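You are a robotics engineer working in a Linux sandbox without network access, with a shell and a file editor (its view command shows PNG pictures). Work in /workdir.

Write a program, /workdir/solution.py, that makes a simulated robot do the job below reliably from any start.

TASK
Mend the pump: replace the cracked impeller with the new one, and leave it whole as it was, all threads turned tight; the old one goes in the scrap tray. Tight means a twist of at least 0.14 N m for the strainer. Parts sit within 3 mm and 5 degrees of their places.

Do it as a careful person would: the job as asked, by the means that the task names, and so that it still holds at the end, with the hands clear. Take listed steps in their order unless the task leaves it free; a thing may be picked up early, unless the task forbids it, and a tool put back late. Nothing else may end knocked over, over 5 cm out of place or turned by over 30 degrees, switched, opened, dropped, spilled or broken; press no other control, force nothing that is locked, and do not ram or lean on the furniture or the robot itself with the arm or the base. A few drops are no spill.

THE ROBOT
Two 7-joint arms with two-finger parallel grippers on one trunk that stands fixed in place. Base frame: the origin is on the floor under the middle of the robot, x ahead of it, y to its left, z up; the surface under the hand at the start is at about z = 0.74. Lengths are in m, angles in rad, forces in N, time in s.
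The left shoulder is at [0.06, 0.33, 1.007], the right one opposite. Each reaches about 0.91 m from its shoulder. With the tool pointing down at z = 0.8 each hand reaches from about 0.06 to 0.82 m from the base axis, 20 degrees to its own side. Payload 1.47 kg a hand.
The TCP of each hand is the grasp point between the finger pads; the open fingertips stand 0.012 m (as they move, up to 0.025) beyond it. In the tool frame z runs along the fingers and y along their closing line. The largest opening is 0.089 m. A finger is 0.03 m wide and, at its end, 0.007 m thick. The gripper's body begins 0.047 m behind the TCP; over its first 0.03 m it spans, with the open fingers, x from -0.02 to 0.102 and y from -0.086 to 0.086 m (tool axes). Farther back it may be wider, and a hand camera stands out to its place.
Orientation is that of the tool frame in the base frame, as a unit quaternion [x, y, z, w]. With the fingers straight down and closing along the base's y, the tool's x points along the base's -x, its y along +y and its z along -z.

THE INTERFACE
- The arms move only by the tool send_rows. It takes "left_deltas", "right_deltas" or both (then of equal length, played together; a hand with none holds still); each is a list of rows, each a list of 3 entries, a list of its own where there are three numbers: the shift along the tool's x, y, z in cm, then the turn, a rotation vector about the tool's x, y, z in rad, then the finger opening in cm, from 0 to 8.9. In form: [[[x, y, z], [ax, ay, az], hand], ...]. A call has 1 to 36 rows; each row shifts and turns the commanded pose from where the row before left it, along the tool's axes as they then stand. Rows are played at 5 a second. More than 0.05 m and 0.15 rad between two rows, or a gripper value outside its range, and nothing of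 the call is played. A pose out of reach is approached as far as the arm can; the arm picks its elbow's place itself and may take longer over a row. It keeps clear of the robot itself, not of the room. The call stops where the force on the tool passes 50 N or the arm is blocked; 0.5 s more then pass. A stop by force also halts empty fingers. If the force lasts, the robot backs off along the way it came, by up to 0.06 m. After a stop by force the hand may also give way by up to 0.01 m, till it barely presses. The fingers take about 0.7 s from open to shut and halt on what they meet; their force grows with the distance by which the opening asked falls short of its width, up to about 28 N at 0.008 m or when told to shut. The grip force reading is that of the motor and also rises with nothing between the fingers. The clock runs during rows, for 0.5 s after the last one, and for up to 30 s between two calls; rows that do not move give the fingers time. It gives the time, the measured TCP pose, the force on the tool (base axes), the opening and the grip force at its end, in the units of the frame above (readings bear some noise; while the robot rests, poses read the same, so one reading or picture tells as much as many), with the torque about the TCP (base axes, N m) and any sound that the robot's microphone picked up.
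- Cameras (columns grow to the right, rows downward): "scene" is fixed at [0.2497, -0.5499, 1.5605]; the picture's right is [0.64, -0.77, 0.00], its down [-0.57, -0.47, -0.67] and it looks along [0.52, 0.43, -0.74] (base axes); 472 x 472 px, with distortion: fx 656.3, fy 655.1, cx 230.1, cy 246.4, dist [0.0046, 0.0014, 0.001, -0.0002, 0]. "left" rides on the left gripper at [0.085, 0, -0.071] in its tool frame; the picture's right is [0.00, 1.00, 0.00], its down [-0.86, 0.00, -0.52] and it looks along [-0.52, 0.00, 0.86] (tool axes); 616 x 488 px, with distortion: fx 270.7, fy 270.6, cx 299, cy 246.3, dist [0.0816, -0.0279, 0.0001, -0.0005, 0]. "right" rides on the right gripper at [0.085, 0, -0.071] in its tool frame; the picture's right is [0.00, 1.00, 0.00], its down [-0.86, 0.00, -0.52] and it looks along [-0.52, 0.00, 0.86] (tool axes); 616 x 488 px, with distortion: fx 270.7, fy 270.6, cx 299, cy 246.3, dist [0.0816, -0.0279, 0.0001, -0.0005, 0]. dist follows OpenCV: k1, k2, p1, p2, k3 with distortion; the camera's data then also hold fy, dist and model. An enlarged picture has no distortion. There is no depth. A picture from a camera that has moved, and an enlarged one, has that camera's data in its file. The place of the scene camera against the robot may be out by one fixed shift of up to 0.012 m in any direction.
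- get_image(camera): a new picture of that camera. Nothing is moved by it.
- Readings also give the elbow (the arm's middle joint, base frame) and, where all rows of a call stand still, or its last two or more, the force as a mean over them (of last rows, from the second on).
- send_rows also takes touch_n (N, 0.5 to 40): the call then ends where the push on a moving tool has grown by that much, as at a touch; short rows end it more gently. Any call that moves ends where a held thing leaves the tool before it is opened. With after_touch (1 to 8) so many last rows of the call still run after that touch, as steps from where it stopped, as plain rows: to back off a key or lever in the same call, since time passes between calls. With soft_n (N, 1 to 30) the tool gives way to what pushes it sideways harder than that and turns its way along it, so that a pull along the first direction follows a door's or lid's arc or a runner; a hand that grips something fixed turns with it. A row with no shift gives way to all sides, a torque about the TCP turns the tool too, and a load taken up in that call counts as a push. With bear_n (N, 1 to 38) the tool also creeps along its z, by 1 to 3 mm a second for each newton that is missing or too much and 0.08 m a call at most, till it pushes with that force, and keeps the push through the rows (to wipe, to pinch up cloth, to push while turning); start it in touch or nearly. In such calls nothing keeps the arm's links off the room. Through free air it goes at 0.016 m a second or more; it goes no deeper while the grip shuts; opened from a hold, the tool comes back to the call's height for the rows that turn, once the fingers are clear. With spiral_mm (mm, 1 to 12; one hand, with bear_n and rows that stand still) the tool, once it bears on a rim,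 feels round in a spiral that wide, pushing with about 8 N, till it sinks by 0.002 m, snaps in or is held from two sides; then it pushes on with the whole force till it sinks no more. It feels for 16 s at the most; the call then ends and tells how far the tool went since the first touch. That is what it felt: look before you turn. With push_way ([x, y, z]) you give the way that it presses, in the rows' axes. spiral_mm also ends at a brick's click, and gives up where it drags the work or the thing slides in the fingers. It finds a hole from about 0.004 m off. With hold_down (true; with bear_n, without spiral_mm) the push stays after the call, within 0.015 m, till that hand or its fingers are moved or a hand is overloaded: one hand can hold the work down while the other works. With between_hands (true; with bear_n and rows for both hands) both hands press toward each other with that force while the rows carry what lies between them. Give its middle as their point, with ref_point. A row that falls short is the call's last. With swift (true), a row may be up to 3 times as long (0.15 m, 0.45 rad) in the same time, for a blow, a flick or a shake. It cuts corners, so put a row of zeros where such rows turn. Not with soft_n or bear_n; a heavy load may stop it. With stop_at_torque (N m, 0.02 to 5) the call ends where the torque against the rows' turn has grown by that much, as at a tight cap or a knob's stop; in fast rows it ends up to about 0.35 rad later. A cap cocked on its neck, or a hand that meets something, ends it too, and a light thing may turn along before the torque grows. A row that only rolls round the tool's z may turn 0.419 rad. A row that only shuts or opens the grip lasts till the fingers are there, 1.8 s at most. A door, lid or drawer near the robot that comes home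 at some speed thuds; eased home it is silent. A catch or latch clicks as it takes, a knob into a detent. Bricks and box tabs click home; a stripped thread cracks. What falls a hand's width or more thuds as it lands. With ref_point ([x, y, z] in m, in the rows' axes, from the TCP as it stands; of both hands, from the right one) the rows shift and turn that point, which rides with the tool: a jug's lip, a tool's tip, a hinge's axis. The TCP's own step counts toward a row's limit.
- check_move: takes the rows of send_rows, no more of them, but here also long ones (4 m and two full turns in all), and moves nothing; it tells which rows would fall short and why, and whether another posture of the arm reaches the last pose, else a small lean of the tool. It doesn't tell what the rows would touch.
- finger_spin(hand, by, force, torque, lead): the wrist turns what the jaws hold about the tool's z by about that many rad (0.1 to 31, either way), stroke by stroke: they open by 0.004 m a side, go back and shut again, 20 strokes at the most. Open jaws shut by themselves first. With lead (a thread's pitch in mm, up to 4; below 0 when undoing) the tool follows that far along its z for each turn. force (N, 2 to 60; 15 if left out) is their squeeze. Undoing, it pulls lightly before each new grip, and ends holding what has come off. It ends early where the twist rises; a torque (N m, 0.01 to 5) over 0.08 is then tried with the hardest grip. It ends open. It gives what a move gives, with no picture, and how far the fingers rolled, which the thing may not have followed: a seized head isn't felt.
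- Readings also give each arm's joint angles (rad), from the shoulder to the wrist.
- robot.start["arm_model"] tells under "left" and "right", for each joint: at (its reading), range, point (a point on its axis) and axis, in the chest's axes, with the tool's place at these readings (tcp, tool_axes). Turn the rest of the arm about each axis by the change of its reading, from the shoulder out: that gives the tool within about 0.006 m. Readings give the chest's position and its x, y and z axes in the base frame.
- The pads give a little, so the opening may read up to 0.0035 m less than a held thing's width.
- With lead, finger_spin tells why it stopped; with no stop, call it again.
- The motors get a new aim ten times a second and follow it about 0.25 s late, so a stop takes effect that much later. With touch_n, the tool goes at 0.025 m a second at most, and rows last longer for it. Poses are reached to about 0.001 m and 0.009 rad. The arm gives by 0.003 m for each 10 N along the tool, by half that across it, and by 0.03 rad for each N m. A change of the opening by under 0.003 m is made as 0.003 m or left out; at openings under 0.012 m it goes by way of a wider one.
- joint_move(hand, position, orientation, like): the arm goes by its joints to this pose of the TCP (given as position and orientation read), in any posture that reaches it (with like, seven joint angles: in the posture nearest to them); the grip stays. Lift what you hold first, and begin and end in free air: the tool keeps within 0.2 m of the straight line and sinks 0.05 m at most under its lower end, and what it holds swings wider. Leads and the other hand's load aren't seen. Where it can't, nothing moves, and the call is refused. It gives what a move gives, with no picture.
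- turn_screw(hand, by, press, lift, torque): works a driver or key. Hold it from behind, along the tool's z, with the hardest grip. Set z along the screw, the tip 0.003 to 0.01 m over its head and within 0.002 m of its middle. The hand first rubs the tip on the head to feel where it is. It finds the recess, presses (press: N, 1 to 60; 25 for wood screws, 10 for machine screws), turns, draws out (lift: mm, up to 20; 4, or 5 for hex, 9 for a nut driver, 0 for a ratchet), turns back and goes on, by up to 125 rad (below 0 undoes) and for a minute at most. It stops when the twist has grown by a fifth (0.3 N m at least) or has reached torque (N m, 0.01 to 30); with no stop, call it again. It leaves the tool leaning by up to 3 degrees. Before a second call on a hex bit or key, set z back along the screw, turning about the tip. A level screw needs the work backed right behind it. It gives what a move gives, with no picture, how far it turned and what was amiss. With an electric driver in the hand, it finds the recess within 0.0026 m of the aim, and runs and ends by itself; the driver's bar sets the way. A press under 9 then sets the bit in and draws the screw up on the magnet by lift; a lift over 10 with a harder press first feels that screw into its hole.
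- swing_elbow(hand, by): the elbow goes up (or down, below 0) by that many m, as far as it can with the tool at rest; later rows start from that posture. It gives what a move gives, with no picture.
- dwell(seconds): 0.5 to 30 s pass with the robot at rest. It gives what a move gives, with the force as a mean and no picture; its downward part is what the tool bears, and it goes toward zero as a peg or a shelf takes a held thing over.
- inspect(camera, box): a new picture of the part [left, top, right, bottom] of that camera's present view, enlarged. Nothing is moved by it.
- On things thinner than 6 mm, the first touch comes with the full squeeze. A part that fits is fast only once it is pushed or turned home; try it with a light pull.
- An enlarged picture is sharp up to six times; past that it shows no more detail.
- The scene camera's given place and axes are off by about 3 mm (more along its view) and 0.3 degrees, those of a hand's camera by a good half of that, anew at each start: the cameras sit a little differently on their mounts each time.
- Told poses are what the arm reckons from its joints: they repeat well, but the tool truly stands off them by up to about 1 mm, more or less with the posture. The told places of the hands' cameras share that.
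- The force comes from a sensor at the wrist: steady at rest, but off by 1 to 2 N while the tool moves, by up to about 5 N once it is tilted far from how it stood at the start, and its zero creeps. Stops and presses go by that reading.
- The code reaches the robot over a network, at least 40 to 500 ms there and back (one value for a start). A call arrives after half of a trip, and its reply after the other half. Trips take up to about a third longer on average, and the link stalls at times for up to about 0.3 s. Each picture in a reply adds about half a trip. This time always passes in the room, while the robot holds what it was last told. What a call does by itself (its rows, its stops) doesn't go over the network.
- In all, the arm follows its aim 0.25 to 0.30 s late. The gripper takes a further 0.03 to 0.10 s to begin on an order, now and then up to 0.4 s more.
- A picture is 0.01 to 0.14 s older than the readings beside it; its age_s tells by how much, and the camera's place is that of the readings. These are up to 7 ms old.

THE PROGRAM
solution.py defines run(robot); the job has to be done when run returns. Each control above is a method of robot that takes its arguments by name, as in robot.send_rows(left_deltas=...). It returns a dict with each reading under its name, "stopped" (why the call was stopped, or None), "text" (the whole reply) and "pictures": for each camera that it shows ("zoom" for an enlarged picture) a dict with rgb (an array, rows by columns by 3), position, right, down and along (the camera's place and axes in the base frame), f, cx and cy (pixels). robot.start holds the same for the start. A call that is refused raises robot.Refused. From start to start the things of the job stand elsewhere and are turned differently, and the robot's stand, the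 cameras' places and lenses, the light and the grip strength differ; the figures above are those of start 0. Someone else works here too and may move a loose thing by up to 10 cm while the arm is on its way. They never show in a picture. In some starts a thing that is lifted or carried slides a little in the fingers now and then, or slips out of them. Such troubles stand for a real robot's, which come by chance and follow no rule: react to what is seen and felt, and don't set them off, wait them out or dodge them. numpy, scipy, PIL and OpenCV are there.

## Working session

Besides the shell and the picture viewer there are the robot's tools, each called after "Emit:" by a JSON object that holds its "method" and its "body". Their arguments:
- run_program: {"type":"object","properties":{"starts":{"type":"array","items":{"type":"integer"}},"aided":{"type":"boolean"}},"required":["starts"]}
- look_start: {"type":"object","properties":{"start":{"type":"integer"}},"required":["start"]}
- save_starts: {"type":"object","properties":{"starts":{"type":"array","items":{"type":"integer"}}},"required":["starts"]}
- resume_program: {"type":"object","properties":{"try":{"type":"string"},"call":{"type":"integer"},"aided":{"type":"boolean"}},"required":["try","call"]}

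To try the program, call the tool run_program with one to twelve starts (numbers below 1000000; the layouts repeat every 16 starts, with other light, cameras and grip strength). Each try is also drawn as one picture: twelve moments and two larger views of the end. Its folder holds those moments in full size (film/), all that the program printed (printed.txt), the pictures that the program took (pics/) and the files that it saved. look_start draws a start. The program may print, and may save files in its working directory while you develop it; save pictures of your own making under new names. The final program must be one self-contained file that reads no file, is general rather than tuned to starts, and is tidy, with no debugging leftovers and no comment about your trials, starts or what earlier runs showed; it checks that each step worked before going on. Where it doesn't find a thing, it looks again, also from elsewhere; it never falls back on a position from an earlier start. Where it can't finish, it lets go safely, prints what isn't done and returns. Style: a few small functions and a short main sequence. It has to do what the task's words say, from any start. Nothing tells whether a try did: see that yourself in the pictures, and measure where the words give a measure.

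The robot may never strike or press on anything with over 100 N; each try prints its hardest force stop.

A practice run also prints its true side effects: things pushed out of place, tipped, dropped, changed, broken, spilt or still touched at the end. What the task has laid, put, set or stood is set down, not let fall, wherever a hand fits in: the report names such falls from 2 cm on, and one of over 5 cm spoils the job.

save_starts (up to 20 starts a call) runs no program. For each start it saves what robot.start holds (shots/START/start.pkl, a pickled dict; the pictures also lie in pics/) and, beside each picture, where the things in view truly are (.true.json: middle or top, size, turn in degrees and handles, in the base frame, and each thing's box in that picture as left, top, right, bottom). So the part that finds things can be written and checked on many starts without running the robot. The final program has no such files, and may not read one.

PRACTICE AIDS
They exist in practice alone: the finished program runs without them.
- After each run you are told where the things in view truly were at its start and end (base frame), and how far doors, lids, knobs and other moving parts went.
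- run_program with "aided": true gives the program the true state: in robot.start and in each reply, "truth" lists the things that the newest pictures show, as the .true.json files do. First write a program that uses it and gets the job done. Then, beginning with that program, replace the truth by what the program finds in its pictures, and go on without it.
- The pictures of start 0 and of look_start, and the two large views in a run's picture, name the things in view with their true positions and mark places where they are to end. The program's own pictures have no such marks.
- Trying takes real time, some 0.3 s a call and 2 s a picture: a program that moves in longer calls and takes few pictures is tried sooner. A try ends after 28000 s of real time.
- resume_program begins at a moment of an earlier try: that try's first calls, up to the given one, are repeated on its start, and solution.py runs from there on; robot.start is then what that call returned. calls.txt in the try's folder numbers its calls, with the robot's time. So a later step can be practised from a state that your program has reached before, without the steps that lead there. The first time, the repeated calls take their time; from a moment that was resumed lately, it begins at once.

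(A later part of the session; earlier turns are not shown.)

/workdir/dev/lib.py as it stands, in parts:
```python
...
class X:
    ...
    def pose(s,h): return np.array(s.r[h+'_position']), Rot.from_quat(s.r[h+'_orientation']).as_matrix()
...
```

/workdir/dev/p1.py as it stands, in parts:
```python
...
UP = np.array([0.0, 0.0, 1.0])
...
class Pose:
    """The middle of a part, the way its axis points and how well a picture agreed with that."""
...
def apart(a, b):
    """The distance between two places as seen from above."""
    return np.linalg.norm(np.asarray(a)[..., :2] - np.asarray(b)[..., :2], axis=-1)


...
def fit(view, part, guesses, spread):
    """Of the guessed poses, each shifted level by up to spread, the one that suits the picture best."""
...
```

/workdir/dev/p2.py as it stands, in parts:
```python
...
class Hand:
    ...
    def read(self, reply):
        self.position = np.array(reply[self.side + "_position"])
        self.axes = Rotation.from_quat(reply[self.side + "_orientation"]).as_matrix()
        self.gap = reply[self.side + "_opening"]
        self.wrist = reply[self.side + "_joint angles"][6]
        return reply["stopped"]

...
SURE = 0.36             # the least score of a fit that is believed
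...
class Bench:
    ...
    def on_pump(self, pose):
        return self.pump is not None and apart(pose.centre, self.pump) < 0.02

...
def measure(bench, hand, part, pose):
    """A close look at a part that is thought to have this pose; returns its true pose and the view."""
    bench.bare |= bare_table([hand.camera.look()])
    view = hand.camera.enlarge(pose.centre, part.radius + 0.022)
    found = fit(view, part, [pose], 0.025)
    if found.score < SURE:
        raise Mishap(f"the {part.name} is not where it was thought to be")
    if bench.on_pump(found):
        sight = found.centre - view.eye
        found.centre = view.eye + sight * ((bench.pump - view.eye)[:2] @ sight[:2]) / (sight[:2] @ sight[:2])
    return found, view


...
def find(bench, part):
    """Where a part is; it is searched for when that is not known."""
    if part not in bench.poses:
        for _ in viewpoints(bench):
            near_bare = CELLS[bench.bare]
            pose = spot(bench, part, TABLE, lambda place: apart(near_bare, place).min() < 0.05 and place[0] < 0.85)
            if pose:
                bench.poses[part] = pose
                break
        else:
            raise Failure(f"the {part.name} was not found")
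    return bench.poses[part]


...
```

```bash
cd /workdir && cat dev/shim.py dev/build.sh dev/lib.py; ls runs dev
```

```text
# ======== development shim ========
import pickle, sys, traceback, json
np.set_printoptions(precision=4, suppress=True, linewidth=200)
_log = open('log.txt', 'w')
_truth = {}
def _w(*a): print(*a, file=_log, flush=True)
_print = print
def print(*a, **k):
    _print(*a, **k)
    if 'file' not in k: _print('PRINT', *a, file=_log, flush=True)
class _Spy:
    def __init__(s, r): s._r = r; s.start = r.start; s.Refused = r.Refused; s.n = 0; s.t=0
    def __getattr__(s, name):
        def f(**k):
            r = getattr(s._r, name)(**k); s.n += 1; s.t=r.get('time',s.t)
            st = [x.name for x in traceback.extract_stack()[:-1]]; st = '>'.join(st[st.index('mend')+1:] if 'mend' in st else st[-3:])
            if name in ('send_rows', 'finger_spin', 'joint_move'):
                h = k.get('hand') or ('left' if 'left_deltas' in k else 'right')
                R = Rotation.from_quat(r[h+'_orientation']).as_matrix()
                ex = {a: b for a, b in r.items() if a not in ('text','truth','pictures','time','stopped') and not a.startswith(('left_','right_','chest','stopped')) and 'joints allow' not in a}
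                _w(f"#{s.n} t={r['time']:.0f} {st} {h[0]} p={np.array(r[h+'_position'])} yaw={np.degrees(yaw_of(R)):.0f} tilt={np.degrees(np.arccos(min(1,-R[2,2]))):.1f} F={np.array(r[h+'_wrist_force'])} op={r[h+'_opening']} gf={r[h+'_gripper_force']} q7={r[h+'_joint angles'][6]:.2f}", ('STOP '+r['stopped'][:110]) if r['stopped'] else '', ex or '')
            if 'pictures' in r and r['pictures']: _state['n']=s.n
            for t in r.get('truth', []):
                if 'centre' in t:
                    o = _truth.get(t['name']); _truth[t['name']] = t
                    if o is None or o['centre'] != t['centre'] or o['tilt'] != t['tilt'] or o['yaw'] != t['yaw']:
                        _w(f"    truth #{s.n} {t['name']} {t['centre']} yaw={t['yaw']} tilt={t['tilt']} z={t['foot_top_z']}")
            return r
        return f
_state={'n':0,'k':0}
_fit = fit
def fit(view, part, guesses, spread, *a, **k):
    p = _fit(view, part, guesses, spread, *a, **k); t = _truth.get(part.name); _state['k']+=1
    _w(f"    fit{_state['k']} #{_state['n']} {part.name} {p.centre} axis={p.axis.round(2)} score={p.score:.2f}", f"err={(p.centre-t['centre'])*1e3} tilt={t['tilt']}" if t else '')
    im = np.ascontiguousarray(view.picture['rgb'][:, :, ::-1]).copy()
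    for u in view.project(outline(p, part, view.eye)[0]): cv2.circle(im, tuple(np.clip(u,-999,2000).round().astype(int)), 1, (0, 255, 0), -1)
    cv2.putText(im, f"#{_state['n']} {part.name} {p.score:.2f}", (5, 40), 0, 0.8, (0, 255, 255), 2)
    cv2.imwrite(f"fit{_state['k']:02d}.jpg", im)
    pickle.dump(dict(picture={a:b for a,b in view.picture.items()}, table=view.table_rgb, eye=view.eye, clear=np.packbits(view.clear>0), part=part.name, guesses=[(g.centre,g.axis) for g in guesses], spread=spread, truth=t, found=(p.centre,p.axis,p.score)), open(f"fit{_state['k']:02d}.pkl", 'wb'))
    return p
_run = run
def run(robot):
    try: _run(_Spy(robot))
    except Exception: _w(traceback.format_exc()); raise
cd /workdir; if [ "$1" = final ]; then cat dev/p1.py dev/p2.py > solution.py; else cat dev/p1.py dev/p2.py dev/shim.py $1 > solution.py; fi; python3 -c "import ast;ast.parse(open('solution.py').read())"; wc -l solution.py
import numpy as np, cv2
from scipy.spatial.transform import Rotation as Rot
np.set_printoptions(precision=4, suppress=True, linewidth=150)
def down(yaw, lean=0.0):
    return Rot.from_euler('z', yaw).as_matrix() @ np.diag([-1., 1, -1]) @ Rot.from_euler('y', lean).as_matrix()
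def project(p, X):
    R=np.array([p['right'],p['down'],p['along']]); c=(np.array(X,float).reshape(-1,3)-p['position'])@R.T
    K=np.array([[p['f'],0,p['cx']],[0,p.get('fy',p['f']),p['cy']],[0,0,1.]])
    return cv2.projectPoints(c,np.zeros(3),np.zeros(3),K,np.array(p.get('dist',[0]*5),float))[0].reshape(-1,2)
CAMR=np.array([[0,1,0],[-0.8557,0,-0.5175],[-0.5175,0,0.8557]])
class X:
    def __init__(s, robot):
        s.robot=robot; s.r=dict(robot.start); s.op={h:s.r[h+'_opening'] for h in('left','right')}
    def call(s, name, show=False, **k):
        r=getattr(s.robot,name)(**k); s.r.update({a:b for a,b in r.items()}); 
        if show: print(name, {a:b for a,b in k.items() if 'deltas' not in a}, '->', r['text'])
        return r
    def pose(s,h): return np.array(s.r[h+'_position']), Rot.from_quat(s.r[h+'_orientation']).as_matrix()
    def rows(s,h,p,R=None,op=None,step=0.03,turn=0.12):
        p0,R0=s.pose(h); R=R0 if R is None else R; p=np.array(p,float)
        sg=1 if h=='left' else -1; sh=np.array([0.06,0.33*sg])
        hd=lambda q: np.arctan2(q[1]-sh[1],q[0]-sh[0]); yw=lambda M: np.arctan2(-M[0,1],M[1,1])
        dy=(yw(R)-yw(R0)+np.pi)%(2*np.pi)-np.pi
        q7=s.r[h+'_joint angles'][6]+sg*(dy-(hd(p)-hd(p0)))
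        if abs(q7)>np.pi: dy-=sg*np.sign(q7)*2*np.pi
        rz=lambda a: Rot.from_euler('z',a).as_matrix()
        w=Rot.from_matrix(R0.T@rz(-dy)@R).as_rotvec()
        n=int(max(1,np.ceil(np.linalg.norm(p-p0)/step),np.ceil((np.linalg.norm(w)+abs(dy))/turn)))
        if op is not None: s.op[h]=op
        Rs=[rz(dy*i/n)@R0@Rot.from_rotvec(w*i/n).as_matrix() for i in range(n+1)]
        return [[list(A.T@(p-p0)/n*100),list(Rot.from_matrix(A.T@B).as_rotvec()),float(np.clip(s.op[h]*100,0,8.9))] for A,B in zip(Rs,Rs[1:])]
    def go(s,h,p,R=None,op=None,step=0.03,show=False,**k):
        rows=s.rows(h,p,R,op,step)
        for i in range(0,len(rows),36):
            r=s.call('send_rows',show,**{h+'_deltas':rows[i:i+36]},**k)
        s.say(h,r); return r
    def say(s,h,r):
        p,R=s.pose(h)
        print(f"t={s.r['time']:.1f} {h} p={p} z={R[:,2]} yaw={np.degrees(np.arctan2(-R[1,0],-R[0,0])):.1f} F={np.array(s.r[h+'_wrist_force'])} T={np.array(s.r[h+'_wrist_torque'])} op={s.r[h+'_opening']} gf={s.r[h+'_gripper_force']} q7={s.r[h+'_joint angles'][6]} stop={r['stopped']}")
    def grip(s,h,op,show=False):
        s.op[h]=op; r=s.call('send_rows',show,**{h+'_deltas':[[[0,0,0],[0,0,0],op*100]]}); s.say(h,r); return r
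    def cam(s,h):
        if h=='scene': return s.robot.start['pictures']['scene'] if 'scene' in s.robot.start['pictures'] else s.call('get_image',camera='scene')['pictures']['scene']
        p,R=s.pose(h); A=CAMR@R.T
        return dict(position=p+R@[0.085,0,-0.071],right=A[0],down=A[1],along=A[2],f=270.7,cx=300,cy=245)
    def zoom(s,h,X,r):
        c=s.cam(h); uv=project(c,X)[0]; d=(np.array(X)-c['position'])@c['along']; w=r*c['f']/d
        W,H=(472,472) if h=='scene' else (616,488); wx=w*W/H
        b=[int(np.clip(uv[0]-wx,0,W-2*wx)),int(np.clip(uv[1]-w,0,H-2*w))]; b+=[int(b[0]+2*wx),int(b[1]+2*w)]
        return s.call('inspect',camera=h,box=b)['pictures']['zoom']
    def truth(s,show=True):
        T={t['name']:t for t in s.r.get('truth',[]) if 'centre' in t}
        if show:
            for n,t in T.items(): print('   truth',n,t['centre'],t['size'],t['yaw'],t['tilt'],t['foot_top_z'])
        return T
def extra(r):
    print('   >>', {k:v for k,v in r.items() if k not in('text','truth','pictures','time') and not k.startswith(('left_','right_','chest'))})
dev:
build.sh
calib.py
col.py
e1.py
e2.py
e3.py
e4.py
e5.py
e6.py
geo.py
lib.py
m.png
m2.png
mont.py
p1.py
p2.py
scenes0.png
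scenes1.png
shim.py
t1.py
t2.py

runs:
002_start7
003_start7
004_start7
005_start7
006_start7
007_start7
008_start7
009_start0
```

```bash
cd /workdir && python3 - <<'E'
import re
s=open('dev/p2.py').read()
s=s.replace('''    found = fit(view, part, [pose], 0.025)
    if found.score < SURE:''','''    lifts = np.arange(0, 0.016, 0.003) if bench.on_pump(pose) else [0]
    found = fit(view, part, [Pose(pose.centre + lift * UP, pose.axis) for lift in lifts], 0.025)
    if found.score < SURE:''')
s=s.replace('''apart(near_bare, place).min() < 0.05 and place[0] < 0.85)''','''apart(near_bare, place).min() < 0.05 and 0.25 < place[0] < 0.85)''')
open('dev/p2.py','w').write(s)
E
sh dev/build.sh
```

```text
846 solution.py
```

Emit:
{"method": "run_program", "body": {"starts": [0,1,2,3], "aided": true}}

```text
start 0: the program ran to its end; ended at 456 s after 147 calls; force stops 0; side effects: none; picture: runs/010_start0/film.png
truly, at the start (base frame, m): new impeller middle [0.631, -0.296, 0.751], turned -70.0 degrees; pump cover middle [0.67, -0.14, 0.878], turned -90.0 degrees; strainer middle [0.67, -0.14, 0.883], turned -90.0 degrees; scrap tray top [0.608, 0.043, 0.744], turned -125.0 degrees; call insert middle [0.365, 0.02, 0.771], turned -86.0 degrees; scrap tray middle [0.608, 0.043, 0.751], turned -125.0 degrees
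truly, at the end (base frame, m): pump cover middle [0.67, -0.141, 0.878], turned 46.0 degrees; strainer middle [0.67, -0.14, 0.883], turned -97.0 degrees; cracked impeller middle [0.608, 0.043, 0.755], turned -70.0 degrees; scrap tray top [0.608, 0.043, 0.744], turned -125.0 degrees; leaflet middle [0.832, -0.237, 0.873], turned -95.0 degrees; scrap tray middle [0.608, 0.043, 0.751], turned -125.0 degrees; call insert middle [0.365, 0.02, 0.771], turned -86.0 degrees
the new impeller is not where it was thought to be; trying again
The pump is mended.

start 1: the program ran to its end; ended at 371 s after 142 calls; force stops 0; side effects: none; picture: runs/010_start1/film.png
truly, at the start (base frame, m): new impeller middle [0.43, -0.098, 0.751], turned -15.0 degrees; pump cover middle [0.62, -0.04, 0.878], turned -90.0 degrees; strainer middle [0.62, -0.04, 0.883], turned -90.0 degrees; scrap tray top [0.642, 0.169, 0.744], turned -109.0 degrees; call insert middle [0.315, 0.12, 0.771], turned -86.0 degrees; scrap tray middle [0.642, 0.169, 0.751], turned -109.0 degrees
truly, at the end (base frame, m): pump cover middle [0.619, -0.04, 0.878], turned -90.0 degrees; strainer middle [0.62, -0.04, 0.883], turned -111.0 degrees; cracked impeller middle [0.649, 0.173, 0.755], turned -79.0 degrees; scrap tray top [0.642, 0.169, 0.744], turned -109.0 degrees; scrap tray middle [0.642, 0.169, 0.751], turned -109.0 degrees; leaflet middle [0.929, -0.112, 0.873], turned -80.0 degrees; call insert middle [0.315, 0.12, 0.771], turned -86.0 degrees
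The pump is mended.

start 2: the program ran to its end; ended at 481 s after 149 calls; force stops 0; side effects: none; picture: runs/010_start2/film.png
truly, at the start (base frame, m): new impeller middle [0.546, -0.161, 0.751], turned -167.0 degrees; pump cover middle [0.67, -0.04, 0.878], turned -90.0 degrees; strainer middle [0.67, -0.04, 0.883], turned -90.0 degrees; scrap tray top [0.601, 0.125, 0.744], turned -101.0 degrees; call insert middle [0.365, 0.12, 0.771], turned -86.0 degrees
truly, at the end (base frame, m): pump cover middle [0.669, -0.04, 0.878], turned -88.0 degrees; strainer middle [0.67, -0.04, 0.883], turned -100.0 degrees; cracked impeller middle [0.606, 0.123, 0.755], turned -77.0 degrees; scrap tray top [0.601, 0.125, 0.744], turned -101.0 degrees; leaflet middle [0.875, -0.136, 0.873], turned -79.0 degrees; scrap tray middle [0.601, 0.125, 0.751], turned -101.0 degrees; call insert middle [0.365, 0.12, 0.771], turned -86.0 degrees
The pump is mended.

start 3: the program ran to its end; ended at 430 s after 173 calls; force stops 0; side effects: none; picture: runs/010_start3/film.png
truly, at the start (base frame, m): new impeller middle [0.624, -0.273, 0.751], turned 6.0 degrees; pump cover middle [0.62, -0.04, 0.878], turned -90.0 degrees; strainer middle [0.62, -0.04, 0.883], turned -90.0 degrees; scrap tray top [0.695, 0.165, 0.744], turned -76.0 degrees; call insert middle [0.315, 0.12, 0.771], turned -86.0 degrees
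truly, at the end (base frame, m): pump cover middle [0.62, -0.04, 0.878], turned -91.0 degrees; strainer middle [0.62, -0.04, 0.883], turned -99.0 degrees; cracked impeller middle [0.697, 0.167, 0.755], turned -179.0 degrees; scrap tray top [0.695, 0.165, 0.744], turned -76.0 degrees; scrap tray middle [0.695, 0.165, 0.751], turned -76.0 degrees; leaflet middle [0.905, 0.065, 0.873], turned -81.0 degrees; call insert middle [0.315, 0.12, 0.771], turned -86.0 degrees
The pump is mended.
```

View /workdir/runs/010_start0/film.png

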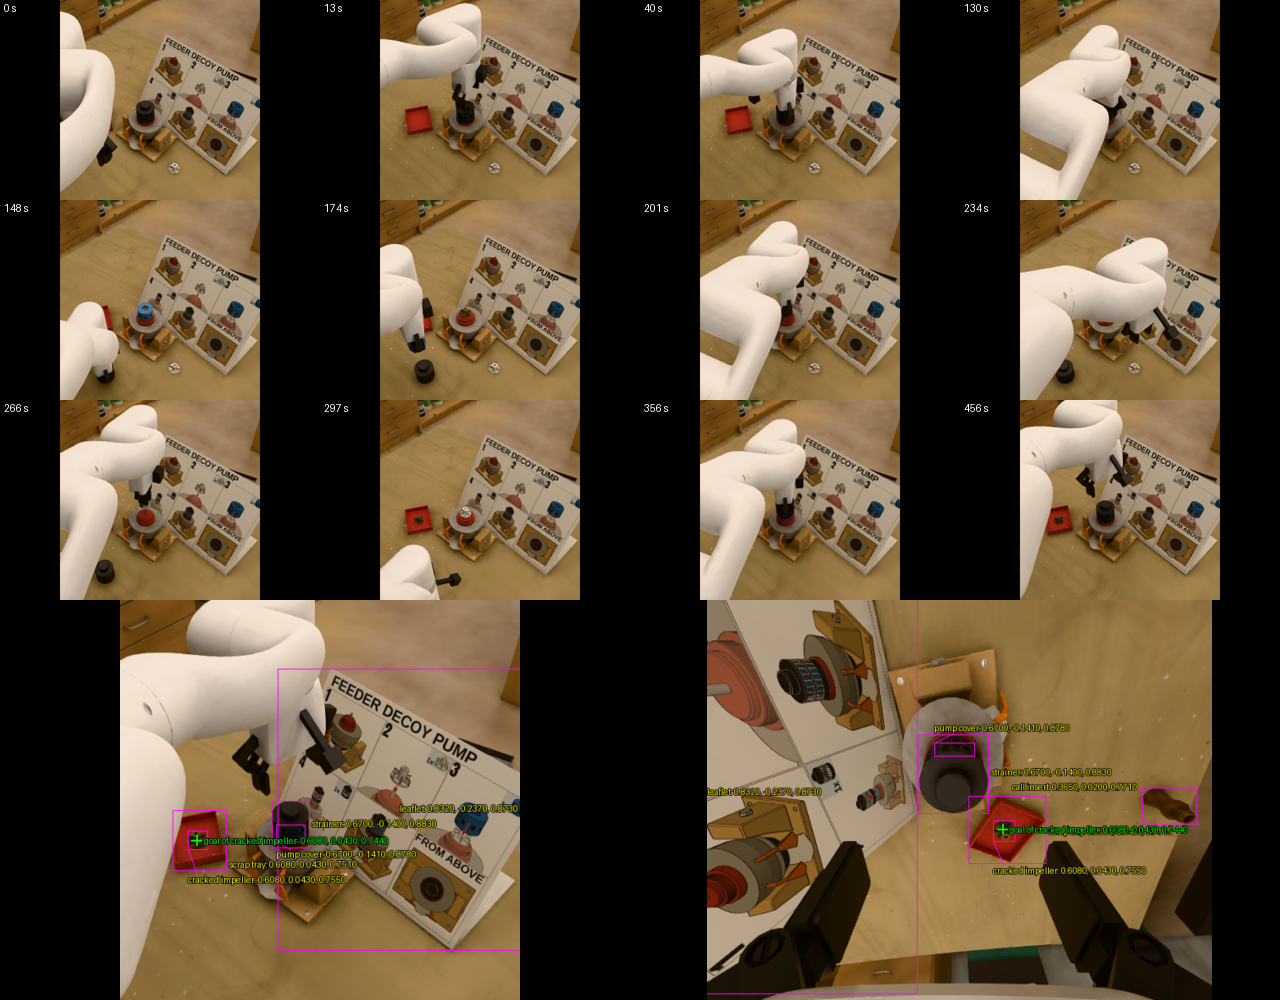

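```bash
cd /workdir; grep -n -E "PRINT|fit[0-9]|truth" runs/010_start0/log.txt | cut -c1-190 | head -90
```

```text
1:    truth #1 new impeller [0.631, -0.296, 0.751] yaw=-70.0 tilt=0 z=[0.74, 0.763]
2:    truth #1 pump cover [0.67, -0.14, 0.878] yaw=-90.0 tilt=0 z=[0.862, 0.895]
3:    truth #1 strainer [0.67, -0.14, 0.883] yaw=-90.0 tilt=0 z=[0.85, 0.915]
4:    truth #1 call insert [0.365, 0.02, 0.771] yaw=-86.0 tilt=0 z=[0.74, 0.803]
5:    truth #1 scrap tray [0.608, 0.043, 0.751] yaw=-125.0 tilt=0 z=[0.74, 0.762]
6:    fit1 #4 strainer [ 0.677  -0.1463  0.8825] axis=[0. 0. 1.] score=0.61 err=[ 7.  -6.3 -0.5] tilt=0
10:    truth #7 leaflet [0.832, -0.237, 0.873] yaw=-95.0 tilt=0 z=[0.74, 1.005]
11:    truth #7 mouthpiece [0.65, -0.54, 0.754] yaw=-90.0 tilt=0 z=[0.74, 0.768]
13:    fit2 #10 strainer [ 0.672  -0.1402  0.8825] axis=[0. 0. 1.] score=0.49 err=[ 2.  -0.2 -0.5] tilt=0
15:    fit3 #13 strainer [ 0.6719 -0.1403  0.8825] axis=[0. 0. 1.] score=0.50 err=[ 1.9 -0.3 -0.5] tilt=0
18:    fit4 #17 strainer [ 0.67   -0.1416  0.8825] axis=[0. 0. 1.] score=0.47 err=[ 0.  -1.6 -0.5] tilt=0
21:    fit5 #21 strainer [ 0.671  -0.1408  0.8825] axis=[0. 0. 1.] score=0.50 err=[ 0.95 -0.75 -0.5 ] tilt=0
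24:    truth #23 strainer [0.67, -0.14, 0.888] yaw=102.0 tilt=0 z=[0.855, 0.92]
26:    truth #24 strainer [0.67, -0.141, 0.894] yaw=-47.0 tilt=1 z=[0.861, 0.928]
29:    truth #26 strainer [0.669, -0.14, 0.945] yaw=-47.0 tilt=1 z=[0.912, 0.978]
31:    truth #27 strainer [0.47, -0.142, 0.943] yaw=-80.0 tilt=0 z=[0.911, 0.976]
33:    truth #28 strainer [0.47, -0.14, 0.945] yaw=-80.0 tilt=0 z=[0.913, 0.978]
34:    truth #30 cracked impeller [0.67, -0.14, 0.879] yaw=-90.0 tilt=0 z=[0.868, 0.891]
36:    truth #32 strainer [0.47, -0.141, 0.8] yaw=-80.0 tilt=1 z=[0.767, 0.833]
38:    truth #33 strainer [0.471, -0.141, 0.773] yaw=-80.0 tilt=1 z=[0.74, 0.806]
40:    truth #34 strainer [0.471, -0.141, 0.772] yaw=-80.0 tilt=0 z=[0.74, 0.805]
42:    fit6 #37 strainer [ 0.4724 -0.1412  0.7725] axis=[0. 0. 1.] score=0.54 err=[ 1.35 -0.15  0.5 ] tilt=0
46:    fit7 #42 pump cover [ 0.6714 -0.1414  0.8785] axis=[0. 0. 1.] score=0.89 err=[ 1.35 -1.35  0.5 ] tilt=0
49:    truth #44 pump cover [0.67, -0.14, 0.879] yaw=-90.0 tilt=0 z=[0.862, 0.895]
51:    truth #45 pump cover [0.67, -0.14, 0.933] yaw=-90.0 tilt=0 z=[0.917, 0.95]
53:    truth #46 pump cover [0.47, -0.141, 0.932] yaw=-83.0 tilt=0 z=[0.915, 0.949]
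55:    truth #47 pump cover [0.47, -0.141, 0.932] yaw=-82.0 tilt=0 z=[0.915, 0.948]
57:    truth #51 pump cover [0.39, -0.24, 0.848] yaw=-92.0 tilt=0 z=[0.831, 0.865]
59:    truth #52 pump cover [0.391, -0.24, 0.785] yaw=-92.0 tilt=0 z=[0.769, 0.802]
60:    truth #52 call barrel [0.62, -0.62, 0.776] yaw=-90.0 tilt=0 z=[0.74, 0.812]
62:    truth #53 pump cover [0.391, -0.24, 0.757] yaw=-92.0 tilt=0 z=[0.74, 0.773]
64:    truth #54 pump cover [0.391, -0.24, 0.756] yaw=-92.0 tilt=0 z=[0.74, 0.773]
66:    fit8 #57 pump cover [ 0.3928 -0.2409  0.7565] axis=[0. 0. 1.] score=0.89 err=[ 1.75 -0.85  0.5 ] tilt=0
70:    fit9 #65 cracked impeller [ 0.6717 -0.1414  0.8795] axis=[0. 0. 1.] score=0.66 err=[ 1.65 -1.35  0.5 ] tilt=0
73:    truth #67 cracked impeller [0.67, -0.14, 0.88] yaw=-88.0 tilt=0 z=[0.868, 0.891]
75:    truth #68 cracked impeller [0.67, -0.14, 0.922] yaw=-88.0 tilt=0 z=[0.91, 0.933]
77:    truth #69 cracked impeller [0.606, 0.045, 0.921] yaw=-70.0 tilt=0 z=[0.91, 0.933]
79:    truth #70 cracked impeller [0.606, 0.045, 0.904] yaw=-70.0 tilt=0 z=[0.892, 0.915]
81:    truth #72 cracked impeller [0.608, 0.043, 0.784] yaw=-70.0 tilt=0 z=[0.772, 0.796]
83:    truth #73 cracked impeller [0.609, 0.043, 0.756] yaw=-70.0 tilt=0 z=[0.744, 0.767]
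85:    truth #74 cracked impeller [0.608, 0.043, 0.755] yaw=-70.0 tilt=0 z=[0.744, 0.767]
87:    fit10 #77 cracked impeller [0.6101 0.0423 0.7555] axis=[0. 0. 1.] score=0.70 err=[ 2.1329 -0.6531  0.5   ] tilt=0
88:    fit11 #81 new impeller [ 0.6372 -0.3017  0.7515] axis=[0. 0. 1.] score=0.76 err=[ 6.2 -5.7  0.5] tilt=0
92:    truth #84 new impeller [0.584, -0.323, 0.751] yaw=-73.0 tilt=0 z=[0.74, 0.763]
93:    truth #85 new impeller [0.545, -0.345, 0.752] yaw=-73.0 tilt=0 z=[0.74, 0.763]
94:    truth #86 new impeller [0.546, -0.345, 0.751] yaw=-72.0 tilt=0 z=[0.74, 0.763]
95:    fit12 #86 new impeller [ 0.6436 -0.3212  0.7515] axis=[0. 0. 1.] score=0.00 err=[97.6 23.8  0.5] tilt=0
96:PRINT the new impeller is not where it was thought to be; trying again
97:    fit13 #90 new impeller [ 0.547  -0.3457  0.7515] axis=[0. 0. 1.] score=0.79 err=[ 1.  -0.7  0.5] tilt=0
101:    fit14 #95 new impeller [ 0.5473 -0.3459  0.7515] axis=[0. 0. 1.] score=0.74 err=[ 1.3 -0.9  0.5] tilt=0
104:    truth #97 new impeller [0.547, -0.344, 0.752] yaw=-72.0 tilt=0 z=[0.74, 0.763]
106:    truth #98 new impeller [0.546, -0.344, 0.92] yaw=-72.0 tilt=0 z=[0.908, 0.931]
108:    truth #99 new impeller [0.671, -0.14, 0.92] yaw=-90.0 tilt=0 z=[0.909, 0.932]
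110:    truth #100 new impeller [0.671, -0.138, 0.922] yaw=-90.0 tilt=0 z=[0.91, 0.933]
112:    truth #101 new impeller [0.671, -0.138, 0.899] yaw=-90.0 tilt=0 z=[0.888, 0.911]
114:    truth #102 new impeller [0.67, -0.14, 0.88] yaw=-90.0 tilt=0 z=[0.868, 0.891]
116:    truth #103 new impeller [0.67, -0.14, 0.879] yaw=-90.0 tilt=0 z=[0.868, 0.891]
118:    fit15 #106 new impeller [ 0.6719 -0.1413  0.8795] axis=[0. 0. 1.] score=0.73 err=[ 1.85 -1.25  0.5 ] tilt=0
122:    fit16 #111 pump cover [ 0.3922 -0.2409  0.7565] axis=[0. 0. 1.] score=0.87 err=[ 1.15 -0.85  0.5 ] tilt=0
126:    truth #114 pump cover [0.39, -0.24, 0.932] yaw=-92.0 tilt=0 z=[0.915, 0.948]
128:    truth #115 pump cover [0.671, -0.14, 0.931] yaw=46.0 tilt=1 z=[0.914, 0.948]
130:    truth #116 pump cover [0.671, -0.141, 0.932] yaw=46.0 tilt=0 z=[0.915, 0.948]
132:    truth #117 pump cover [0.671, -0.141, 0.896] yaw=46.0 tilt=0 z=[0.879, 0.912]
134:    truth #118 pump cover [0.67, -0.141, 0.878] yaw=46.0 tilt=0 z=[0.862, 0.895]
137:    fit17 #122 pump cover [ 0.6716 -0.1419  0.8785] axis=[0. 0. 1.] score=0.84 err=[ 1.55 -0.85  0.5 ] tilt=0
141:    fit18 #127 strainer [ 0.4725 -0.1414  0.7725] axis=[0. 0. 1.] score=0.55 err=[ 1.45 -0.35  0.5 ] tilt=0
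144:    truth #129 strainer [0.471, -0.14, 0.773] yaw=-80.0 tilt=0 z=[0.74, 0.805]
146:    truth #130 strainer [0.47, -0.141, 0.946] yaw=-80.0 tilt=0 z=[0.913, 0.979]
148:    truth #131 strainer [0.67, -0.138, 0.946] yaw=-98.0 tilt=0 z=[0.913, 0.979]
150:    truth #132 strainer [0.67, -0.14, 0.946] yaw=-99.0 tilt=0 z=[0.913, 0.979]
152:    truth #133 strainer [0.67, -0.139, 0.91] yaw=-99.0 tilt=0 z=[0.877, 0.942]
154:    truth #134 strainer [0.67, -0.139, 0.893] yaw=-99.0 tilt=0 z=[0.86, 0.926]
156:    truth #135 strainer [0.67, -0.14, 0.889] yaw=-98.0 tilt=0 z=[0.856, 0.921]
158:    fit19 #138 strainer [ 0.6711 -0.1412  0.8885] axis=[0. 0. 1.] score=0.47 err=[ 1.05 -1.15 -0.5 ] tilt=0
163:    truth #142 strainer [0.67, -0.14, 0.883] yaw=-97.0 tilt=0 z=[0.85, 0.915]
166:    fit20 #146 strainer [ 0.6715 -0.1415  0.8825] axis=[0. 0. 1.] score=0.49 err=[ 1.45 -1.45 -0.5 ] tilt=0
167:PRINT The pump is mended.
```

Emit:
{"method": "run_program", "body": {"starts": [4,5,6,7,8,9,10,11,12,13,14,15], "aided": true}}

```text
start 4: the program ran to its end; ended at 383 s after 293 calls; force stops 0; side effects: none; picture: runs/011_start4/film.png
truly, at the start (base frame, m): new impeller middle [0.473, -0.183, 0.751], turned -25.0 degrees; pump cover middle [0.67, -0.14, 0.878], turned -90.0 degrees; strainer middle [0.67, -0.14, 0.883], turned -90.0 degrees; scrap tray top [0.693, 0.07, 0.744], turned -51.0 degrees; call insert middle [0.365, 0.02, 0.771], turned -86.0 degrees
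truly, at the end (base frame, m): new impeller middle [0.67, -0.14, 0.879], turned 92.0 degrees; pump cover middle [0.67, -0.139, 0.878], turned 12.0 degrees; strainer middle [0.553, -0.09, 0.772], turned 62.0 degrees; cracked impeller middle [0.699, 0.07, 0.755], turned -69.0 degrees; scrap tray top [0.693, 0.07, 0.744], turned -51.0 degrees; call insert middle [0.365, 0.02, 0.771], turned -86.0 degrees; scrap tray middle [0.693, 0.07, 0.751], turned -51.0 degrees; leaflet middle [0.924, -0.145, 0.873], turned -94.0 degrees
the strainer slipped out of the fingers; trying again
the new impeller slipped out of the fingers; trying again
the strainer is not where it was thought to be; trying again
the strainer is not where it was thought to be; trying again
the strainer is not where it was thought to be; trying again
the strainer is not where it was thought to be; trying again
the strainer is not where it was thought to be; trying again
the strainer is not where it was thought to be; trying again
the strainer is not where it was thought to be; trying again
the strainer is not where it was thought to be; trying again
the strainer is not where it was thought to be; trying again
the strainer is not where it was thought to be; trying again
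Not finished: the strainer could not be put in its place.

start 5: the program ran to its end; ended at 481 s after 191 calls; force stops 0; side effects: none; picture: runs/011_start5/film.png
truly, at the start (base frame, m): new impeller middle [0.741, -0.034, 0.751], turned -9.0 degrees; pump cover middle [0.62, -0.04, 0.878], turned -90.0 degrees; strainer middle [0.62, -0.04, 0.883], turned -90.0 degrees; scrap tray top [0.74, 0.15, 0.744], turned -80.0 degrees; call insert middle [0.315, 0.12, 0.771], turned -86.0 degrees
truly, at the end (base frame, m): pump cover middle [0.62, -0.04, 0.878], turned 0.0 degrees; strainer middle [0.62, -0.04, 0.883], turned -40.0 degrees; cracked impeller middle [0.762, 0.134, 0.755], turned 135.0 degrees; scrap tray top [0.74, 0.15, 0.744], turned -80.0 degrees; scrap tray middle [0.74, 0.15, 0.751], turned -80.0 degrees; leaflet middle [0.927, 0.019, 0.873], turned -88.0 degrees; call insert middle [0.315, 0.12, 0.771], turned -86.0 degrees
the cracked impeller slipped out of the fingers; trying again
The pump is mended.

start 6: the program ran to its end; ended at 363 s after 186 calls; force stops 0; side effects: pump cover is still touched; picture: runs/011_start6/film.png
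truly, at the start (base frame, m): new impeller middle [0.652, -0.196, 0.751], turned 161.0 degrees; pump cover middle [0.57, 0.01, 0.878], turned -90.0 degrees; strainer middle [0.57, 0.01, 0.883], turned -90.0 degrees; scrap tray top [0.556, 0.198, 0.744], turned -67.0 degrees; call insert middle [0.265, 0.17, 0.771], turned -86.0 degrees; scrap tray middle [0.556, 0.198, 0.751], turned -67.0 degrees; mouthpiece middle [0.55, -0.39, 0.754], turned -90.0 degrees; call barrel middle [0.52, -0.47, 0.776], turned -90.0 degrees
truly, at the end (base frame, m): pump cover middle [0.183, -0.104, 0.748], turned -119.0 degrees; strainer middle [0.37, 0.01, 0.772], turned 77.0 degrees; cracked impeller middle [0.558, 0.199, 0.755], turned -72.0 degrees; scrap tray top [0.556, 0.198, 0.744], turned -67.0 degrees; call insert middle [0.265, 0.17, 0.771], turned -86.0 degrees
the pump cover slipped out of the fingers; trying again
Not finished: the pump cover was not found.

start 7: the program ran to its end; ended at 418 s after 150 calls; force stops 0; side effects: none; picture: runs/011_start7/film.png
truly, at the start (base frame, m): new impeller middle [0.594, -0.135, 0.751], turned -106.0 degrees; pump cover middle [0.62, 0.06, 0.878], turned -90.0 degrees; strainer middle [0.62, 0.06, 0.883], turned -90.0 degrees; scrap tray top [0.676, 0.309, 0.744], turned -67.0 degrees; call insert middle [0.315, 0.22, 0.771], turned -86.0 degrees
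truly, at the end (base frame, m): pump cover middle [0.621, 0.06, 0.878], turned -90.0 degrees; strainer middle [0.62, 0.06, 0.883], turned 106.0 degrees; cracked impeller middle [0.676, 0.31, 0.755], turned -66.0 degrees; scrap tray top [0.676, 0.309, 0.744], turned -67.0 degrees; leaflet middle [0.892, 0.042, 0.873], turned -79.0 degrees; scrap tray middle [0.676, 0.309, 0.751], turned -67.0 degrees; call insert middle [0.315, 0.22, 0.771], turned -86.0 degrees; call barrel middle [0.57, -0.42, 0.776], turned -90.0 degrees
The pump is mended.

start 8: the program ran to its end; ended at 422 s after 156 calls; force stops 0; side effects: none; picture: runs/011_start8/film.png
truly, at the start (base frame, m): new impeller middle [0.714, -0.151, 0.751], turned -175.0 degrees; pump cover middle [0.62, -0.09, 0.878], turned -90.0 degrees; strainer middle [0.62, -0.09, 0.883], turned -90.0 degrees; scrap tray top [0.666, 0.08, 0.744], turned -86.0 degrees; call insert middle [0.315, 0.07, 0.771], turned -86.0 degrees
truly, at the end (base frame, m): pump cover middle [0.62, -0.089, 0.878], turned 45.0 degrees; strainer middle [0.62, -0.09, 0.883], turned -99.0 degrees; cracked impeller middle [0.673, 0.081, 0.755], turned -79.0 degrees; scrap tray top [0.666, 0.08, 0.744], turned -86.0 degrees; scrap tray middle [0.666, 0.08, 0.751], turned -86.0 degrees; leaflet middle [0.905, -0.069, 0.873], turned -90.0 degrees; call insert middle [0.315, 0.07, 0.771], turned -86.0 degrees
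the right hand did not get to [ 0.712 -0.146  0.95 ]: out of reach; trying again
the right hand did not get to [ 0.714 -0.151  0.95 ]: out of reach; trying again
The pump is mended.

start 9: the program ran to its end; ended at 472 s after 150 calls; force stops 0; side effects: none; picture: runs/011_start9/film.png
truly, at the start (base frame, m): new impeller middle [0.522, -0.332, 0.751], turned -113.0 degrees; pump cover middle [0.62, -0.04, 0.878], turned -90.0 degrees; strainer middle [0.62, -0.04, 0.883], turned -90.0 degrees; scrap tray top [0.589, 0.203, 0.744], turned -89.0 degrees; call insert middle [0.315, 0.12, 0.771], turned -86.0 degrees
truly, at the end (base frame, m): pump cover middle [0.62, -0.04, 0.878], turned -133.0 degrees; strainer middle [0.62, -0.04, 0.883], turned -99.0 degrees; cracked impeller middle [0.594, 0.209, 0.755], turned -72.0 degrees; scrap tray top [0.589, 0.203, 0.744], turned -89.0 degrees; leaflet middle [0.84, 0.076, 0.873], turned -88.0 degrees; scrap tray middle [0.589, 0.203, 0.751], turned -89.0 degrees; call insert middle [0.315, 0.12, 0.771], turned -86.0 degrees
The pump is mended.

start 10: the program ran to its end; ended at 439 s after 157 calls; force stops 0; side effects: none; picture: runs/011_start10/film.png
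truly, at the start (base frame, m): new impeller middle [0.604, -0.221, 0.751], turned 23.0 degrees; pump cover middle [0.62, -0.09, 0.878], turned -90.0 degrees; strainer middle [0.62, -0.09, 0.883], turned -90.0 degrees; scrap tray top [0.678, 0.12, 0.744], turned -90.0 degrees; call insert middle [0.315, 0.07, 0.771], turned -86.0 degrees; scrap tray middle [0.678, 0.12, 0.751], turned -90.0 degrees
truly, at the end (base frame, m): pump cover middle [0.62, -0.09, 0.878], turned 45.0 degrees; strainer middle [0.62, -0.09, 0.883], turned -98.0 degrees; cracked impeller middle [0.686, 0.121, 0.755], turned -75.0 degrees; scrap tray top [0.678, 0.12, 0.744], turned -90.0 degrees; scrap tray middle [0.678, 0.12, 0.751], turned -90.0 degrees; leaflet middle [0.923, -0.053, 0.873], turned -103.0 degrees; call insert middle [0.315, 0.07, 0.771], turned -86.0 degrees
The pump is mended.

start 11: the program ran to its end; ended at 405 s after 149 calls; force stops 0; side effects: none; picture: runs/011_start11/film.png
truly, at the start (base frame, m): new impeller middle [0.599, -0.298, 0.751], turned 99.0 degrees; pump cover middle [0.67, -0.04, 0.878], turned -90.0 degrees; strainer middle [0.67, -0.04, 0.883], turned -90.0 degrees; scrap tray top [0.618, 0.16, 0.744], turned -59.0 degrees; call insert middle [0.365, 0.12, 0.771], turned -86.0 degrees
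truly, at the end (base frame, m): pump cover middle [0.67, -0.041, 0.878], turned 45.0 degrees; strainer middle [0.67, -0.04, 0.883], turned -99.0 degrees; cracked impeller middle [0.622, 0.161, 0.755], turned -74.0 degrees; scrap tray top [0.618, 0.16, 0.744], turned -59.0 degrees; leaflet middle [0.915, -0.114, 0.873], turned -91.0 degrees; scrap tray middle [0.618, 0.16, 0.751], turned -59.0 degrees; call insert middle [0.365, 0.12, 0.771], turned -86.0 degrees
The pump is mended.

start 12: the program ran to its end; ended at 439 s after 177 calls; force stops 0; side effects: none; picture: runs/011_start12/film.png
truly, at the start (base frame, m): new impeller middle [0.676, -0.199, 0.751], turned -12.0 degrees; pump cover middle [0.67, 0.01, 0.878], turned -90.0 degrees; strainer middle [0.67, 0.01, 0.883], turned -90.0 degrees; scrap tray top [0.625, 0.195, 0.744], turned -72.0 degrees; call insert middle [0.365, 0.17, 0.771], turned -86.0 degrees
truly, at the end (base frame, m): pump cover middle [0.671, 0.01, 0.878], turned -88.0 degrees; strainer middle [0.67, 0.01, 0.883], turned 104.0 degrees; cracked impeller middle [0.625, 0.196, 0.755], turned -75.0 degrees; scrap tray top [0.625, 0.195, 0.744], turned -72.0 degrees; leaflet middle [0.899, 0.133, 0.873], turned -88.0 degrees; scrap tray middle [0.625, 0.195, 0.751], turned -72.0 degrees; call insert middle [0.365, 0.17, 0.771], turned -86.0 degrees
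The pump is mended.

start 13: the program ran to its end; ended at 470 s after 176 calls; force stops 0; side effects: none; picture: runs/011_start13/film.png
truly, at the start (base frame, m): new impeller middle [0.528, 0.005, 0.751], turned 106.0 degrees; pump cover middle [0.67, 0.01, 0.878], turned -90.0 degrees; strainer middle [0.67, 0.01, 0.883], turned -90.0 degrees; scrap tray top [0.692, 0.235, 0.744], turned -115.0 degrees; call insert middle [0.365, 0.17, 0.771], turned -86.0 degrees
truly, at the end (base frame, m): pump cover middle [0.669, 0.009, 0.878], turned -63.0 degrees; strainer middle [0.67, 0.01, 0.883], turned 35.0 degrees; cracked impeller middle [0.695, 0.238, 0.755], turned -70.0 degrees; scrap tray top [0.692, 0.235, 0.744], turned -115.0 degrees; leaflet middle [0.933, 0.121, 0.873], turned -81.0 degrees; scrap tray middle [0.692, 0.235, 0.751], turned -115.0 degrees; call insert middle [0.365, 0.17, 0.771], turned -86.0 degrees
The pump is mended.

start 14: the program ran to its end; ended at 503 s after 176 calls; force stops 0; side effects: none; picture: runs/011_start14/film.png
truly, at the start (base frame, m): new impeller middle [0.708, -0.219, 0.751], turned 90.0 degrees; pump cover middle [0.62, -0.09, 0.878], turned -90.0 degrees; strainer middle [0.62, -0.09, 0.883], turned -90.0 degrees; scrap tray top [0.627, 0.149, 0.744], turned -90.0 degrees; call insert middle [0.315, 0.07, 0.771], turned -86.0 degrees; scrap tray middle [0.627, 0.149, 0.751], turned -90.0 degrees
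truly, at the end (base frame, m): pump cover middle [0.62, -0.09, 0.878], turned 135.0 degrees; strainer middle [0.62, -0.09, 0.883], turned -100.0 degrees; cracked impeller middle [0.632, 0.152, 0.755], turned -73.0 degrees; scrap tray top [0.627, 0.149, 0.744], turned -90.0 degrees; leaflet middle [0.903, -0.147, 0.873], turned -86.0 degrees; scrap tray middle [0.627, 0.149, 0.751], turned -90.0 degrees; call insert middle [0.315, 0.07, 0.771], turned -86.0 degrees
the pump cover is not where it was thought to be; trying again
The pump is mended.

start 15: the program ran to its end; ended at 425 s after 150 calls; force stops 0; side effects: none; picture: runs/011_start15/film.png
truly, at the start (base frame, m): new impeller middle [0.634, -0.062, 0.751], turned -49.0 degrees; pump cover middle [0.67, 0.06, 0.878], turned -90.0 degrees; strainer middle [0.67, 0.06, 0.883], turned -90.0 degrees; scrap tray top [0.606, 0.289, 0.744], turned -66.0 degrees; call insert middle [0.365, 0.22, 0.771], turned -86.0 degrees
truly, at the end (base frame, m): pump cover middle [0.67, 0.059, 0.878], turned -135.0 degrees; strainer middle [0.67, 0.06, 0.883], turned 98.0 degrees; cracked impeller middle [0.607, 0.291, 0.755], turned -69.0 degrees; scrap tray top [0.606, 0.289, 0.744], turned -66.0 degrees; leaflet middle [0.914, 0.043, 0.873], turned -98.0 degrees; scrap tray middle [0.606, 0.289, 0.751], turned -66.0 degrees; call insert middle [0.365, 0.22, 0.771], turned -86.0 degrees
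The pump is mended.
```

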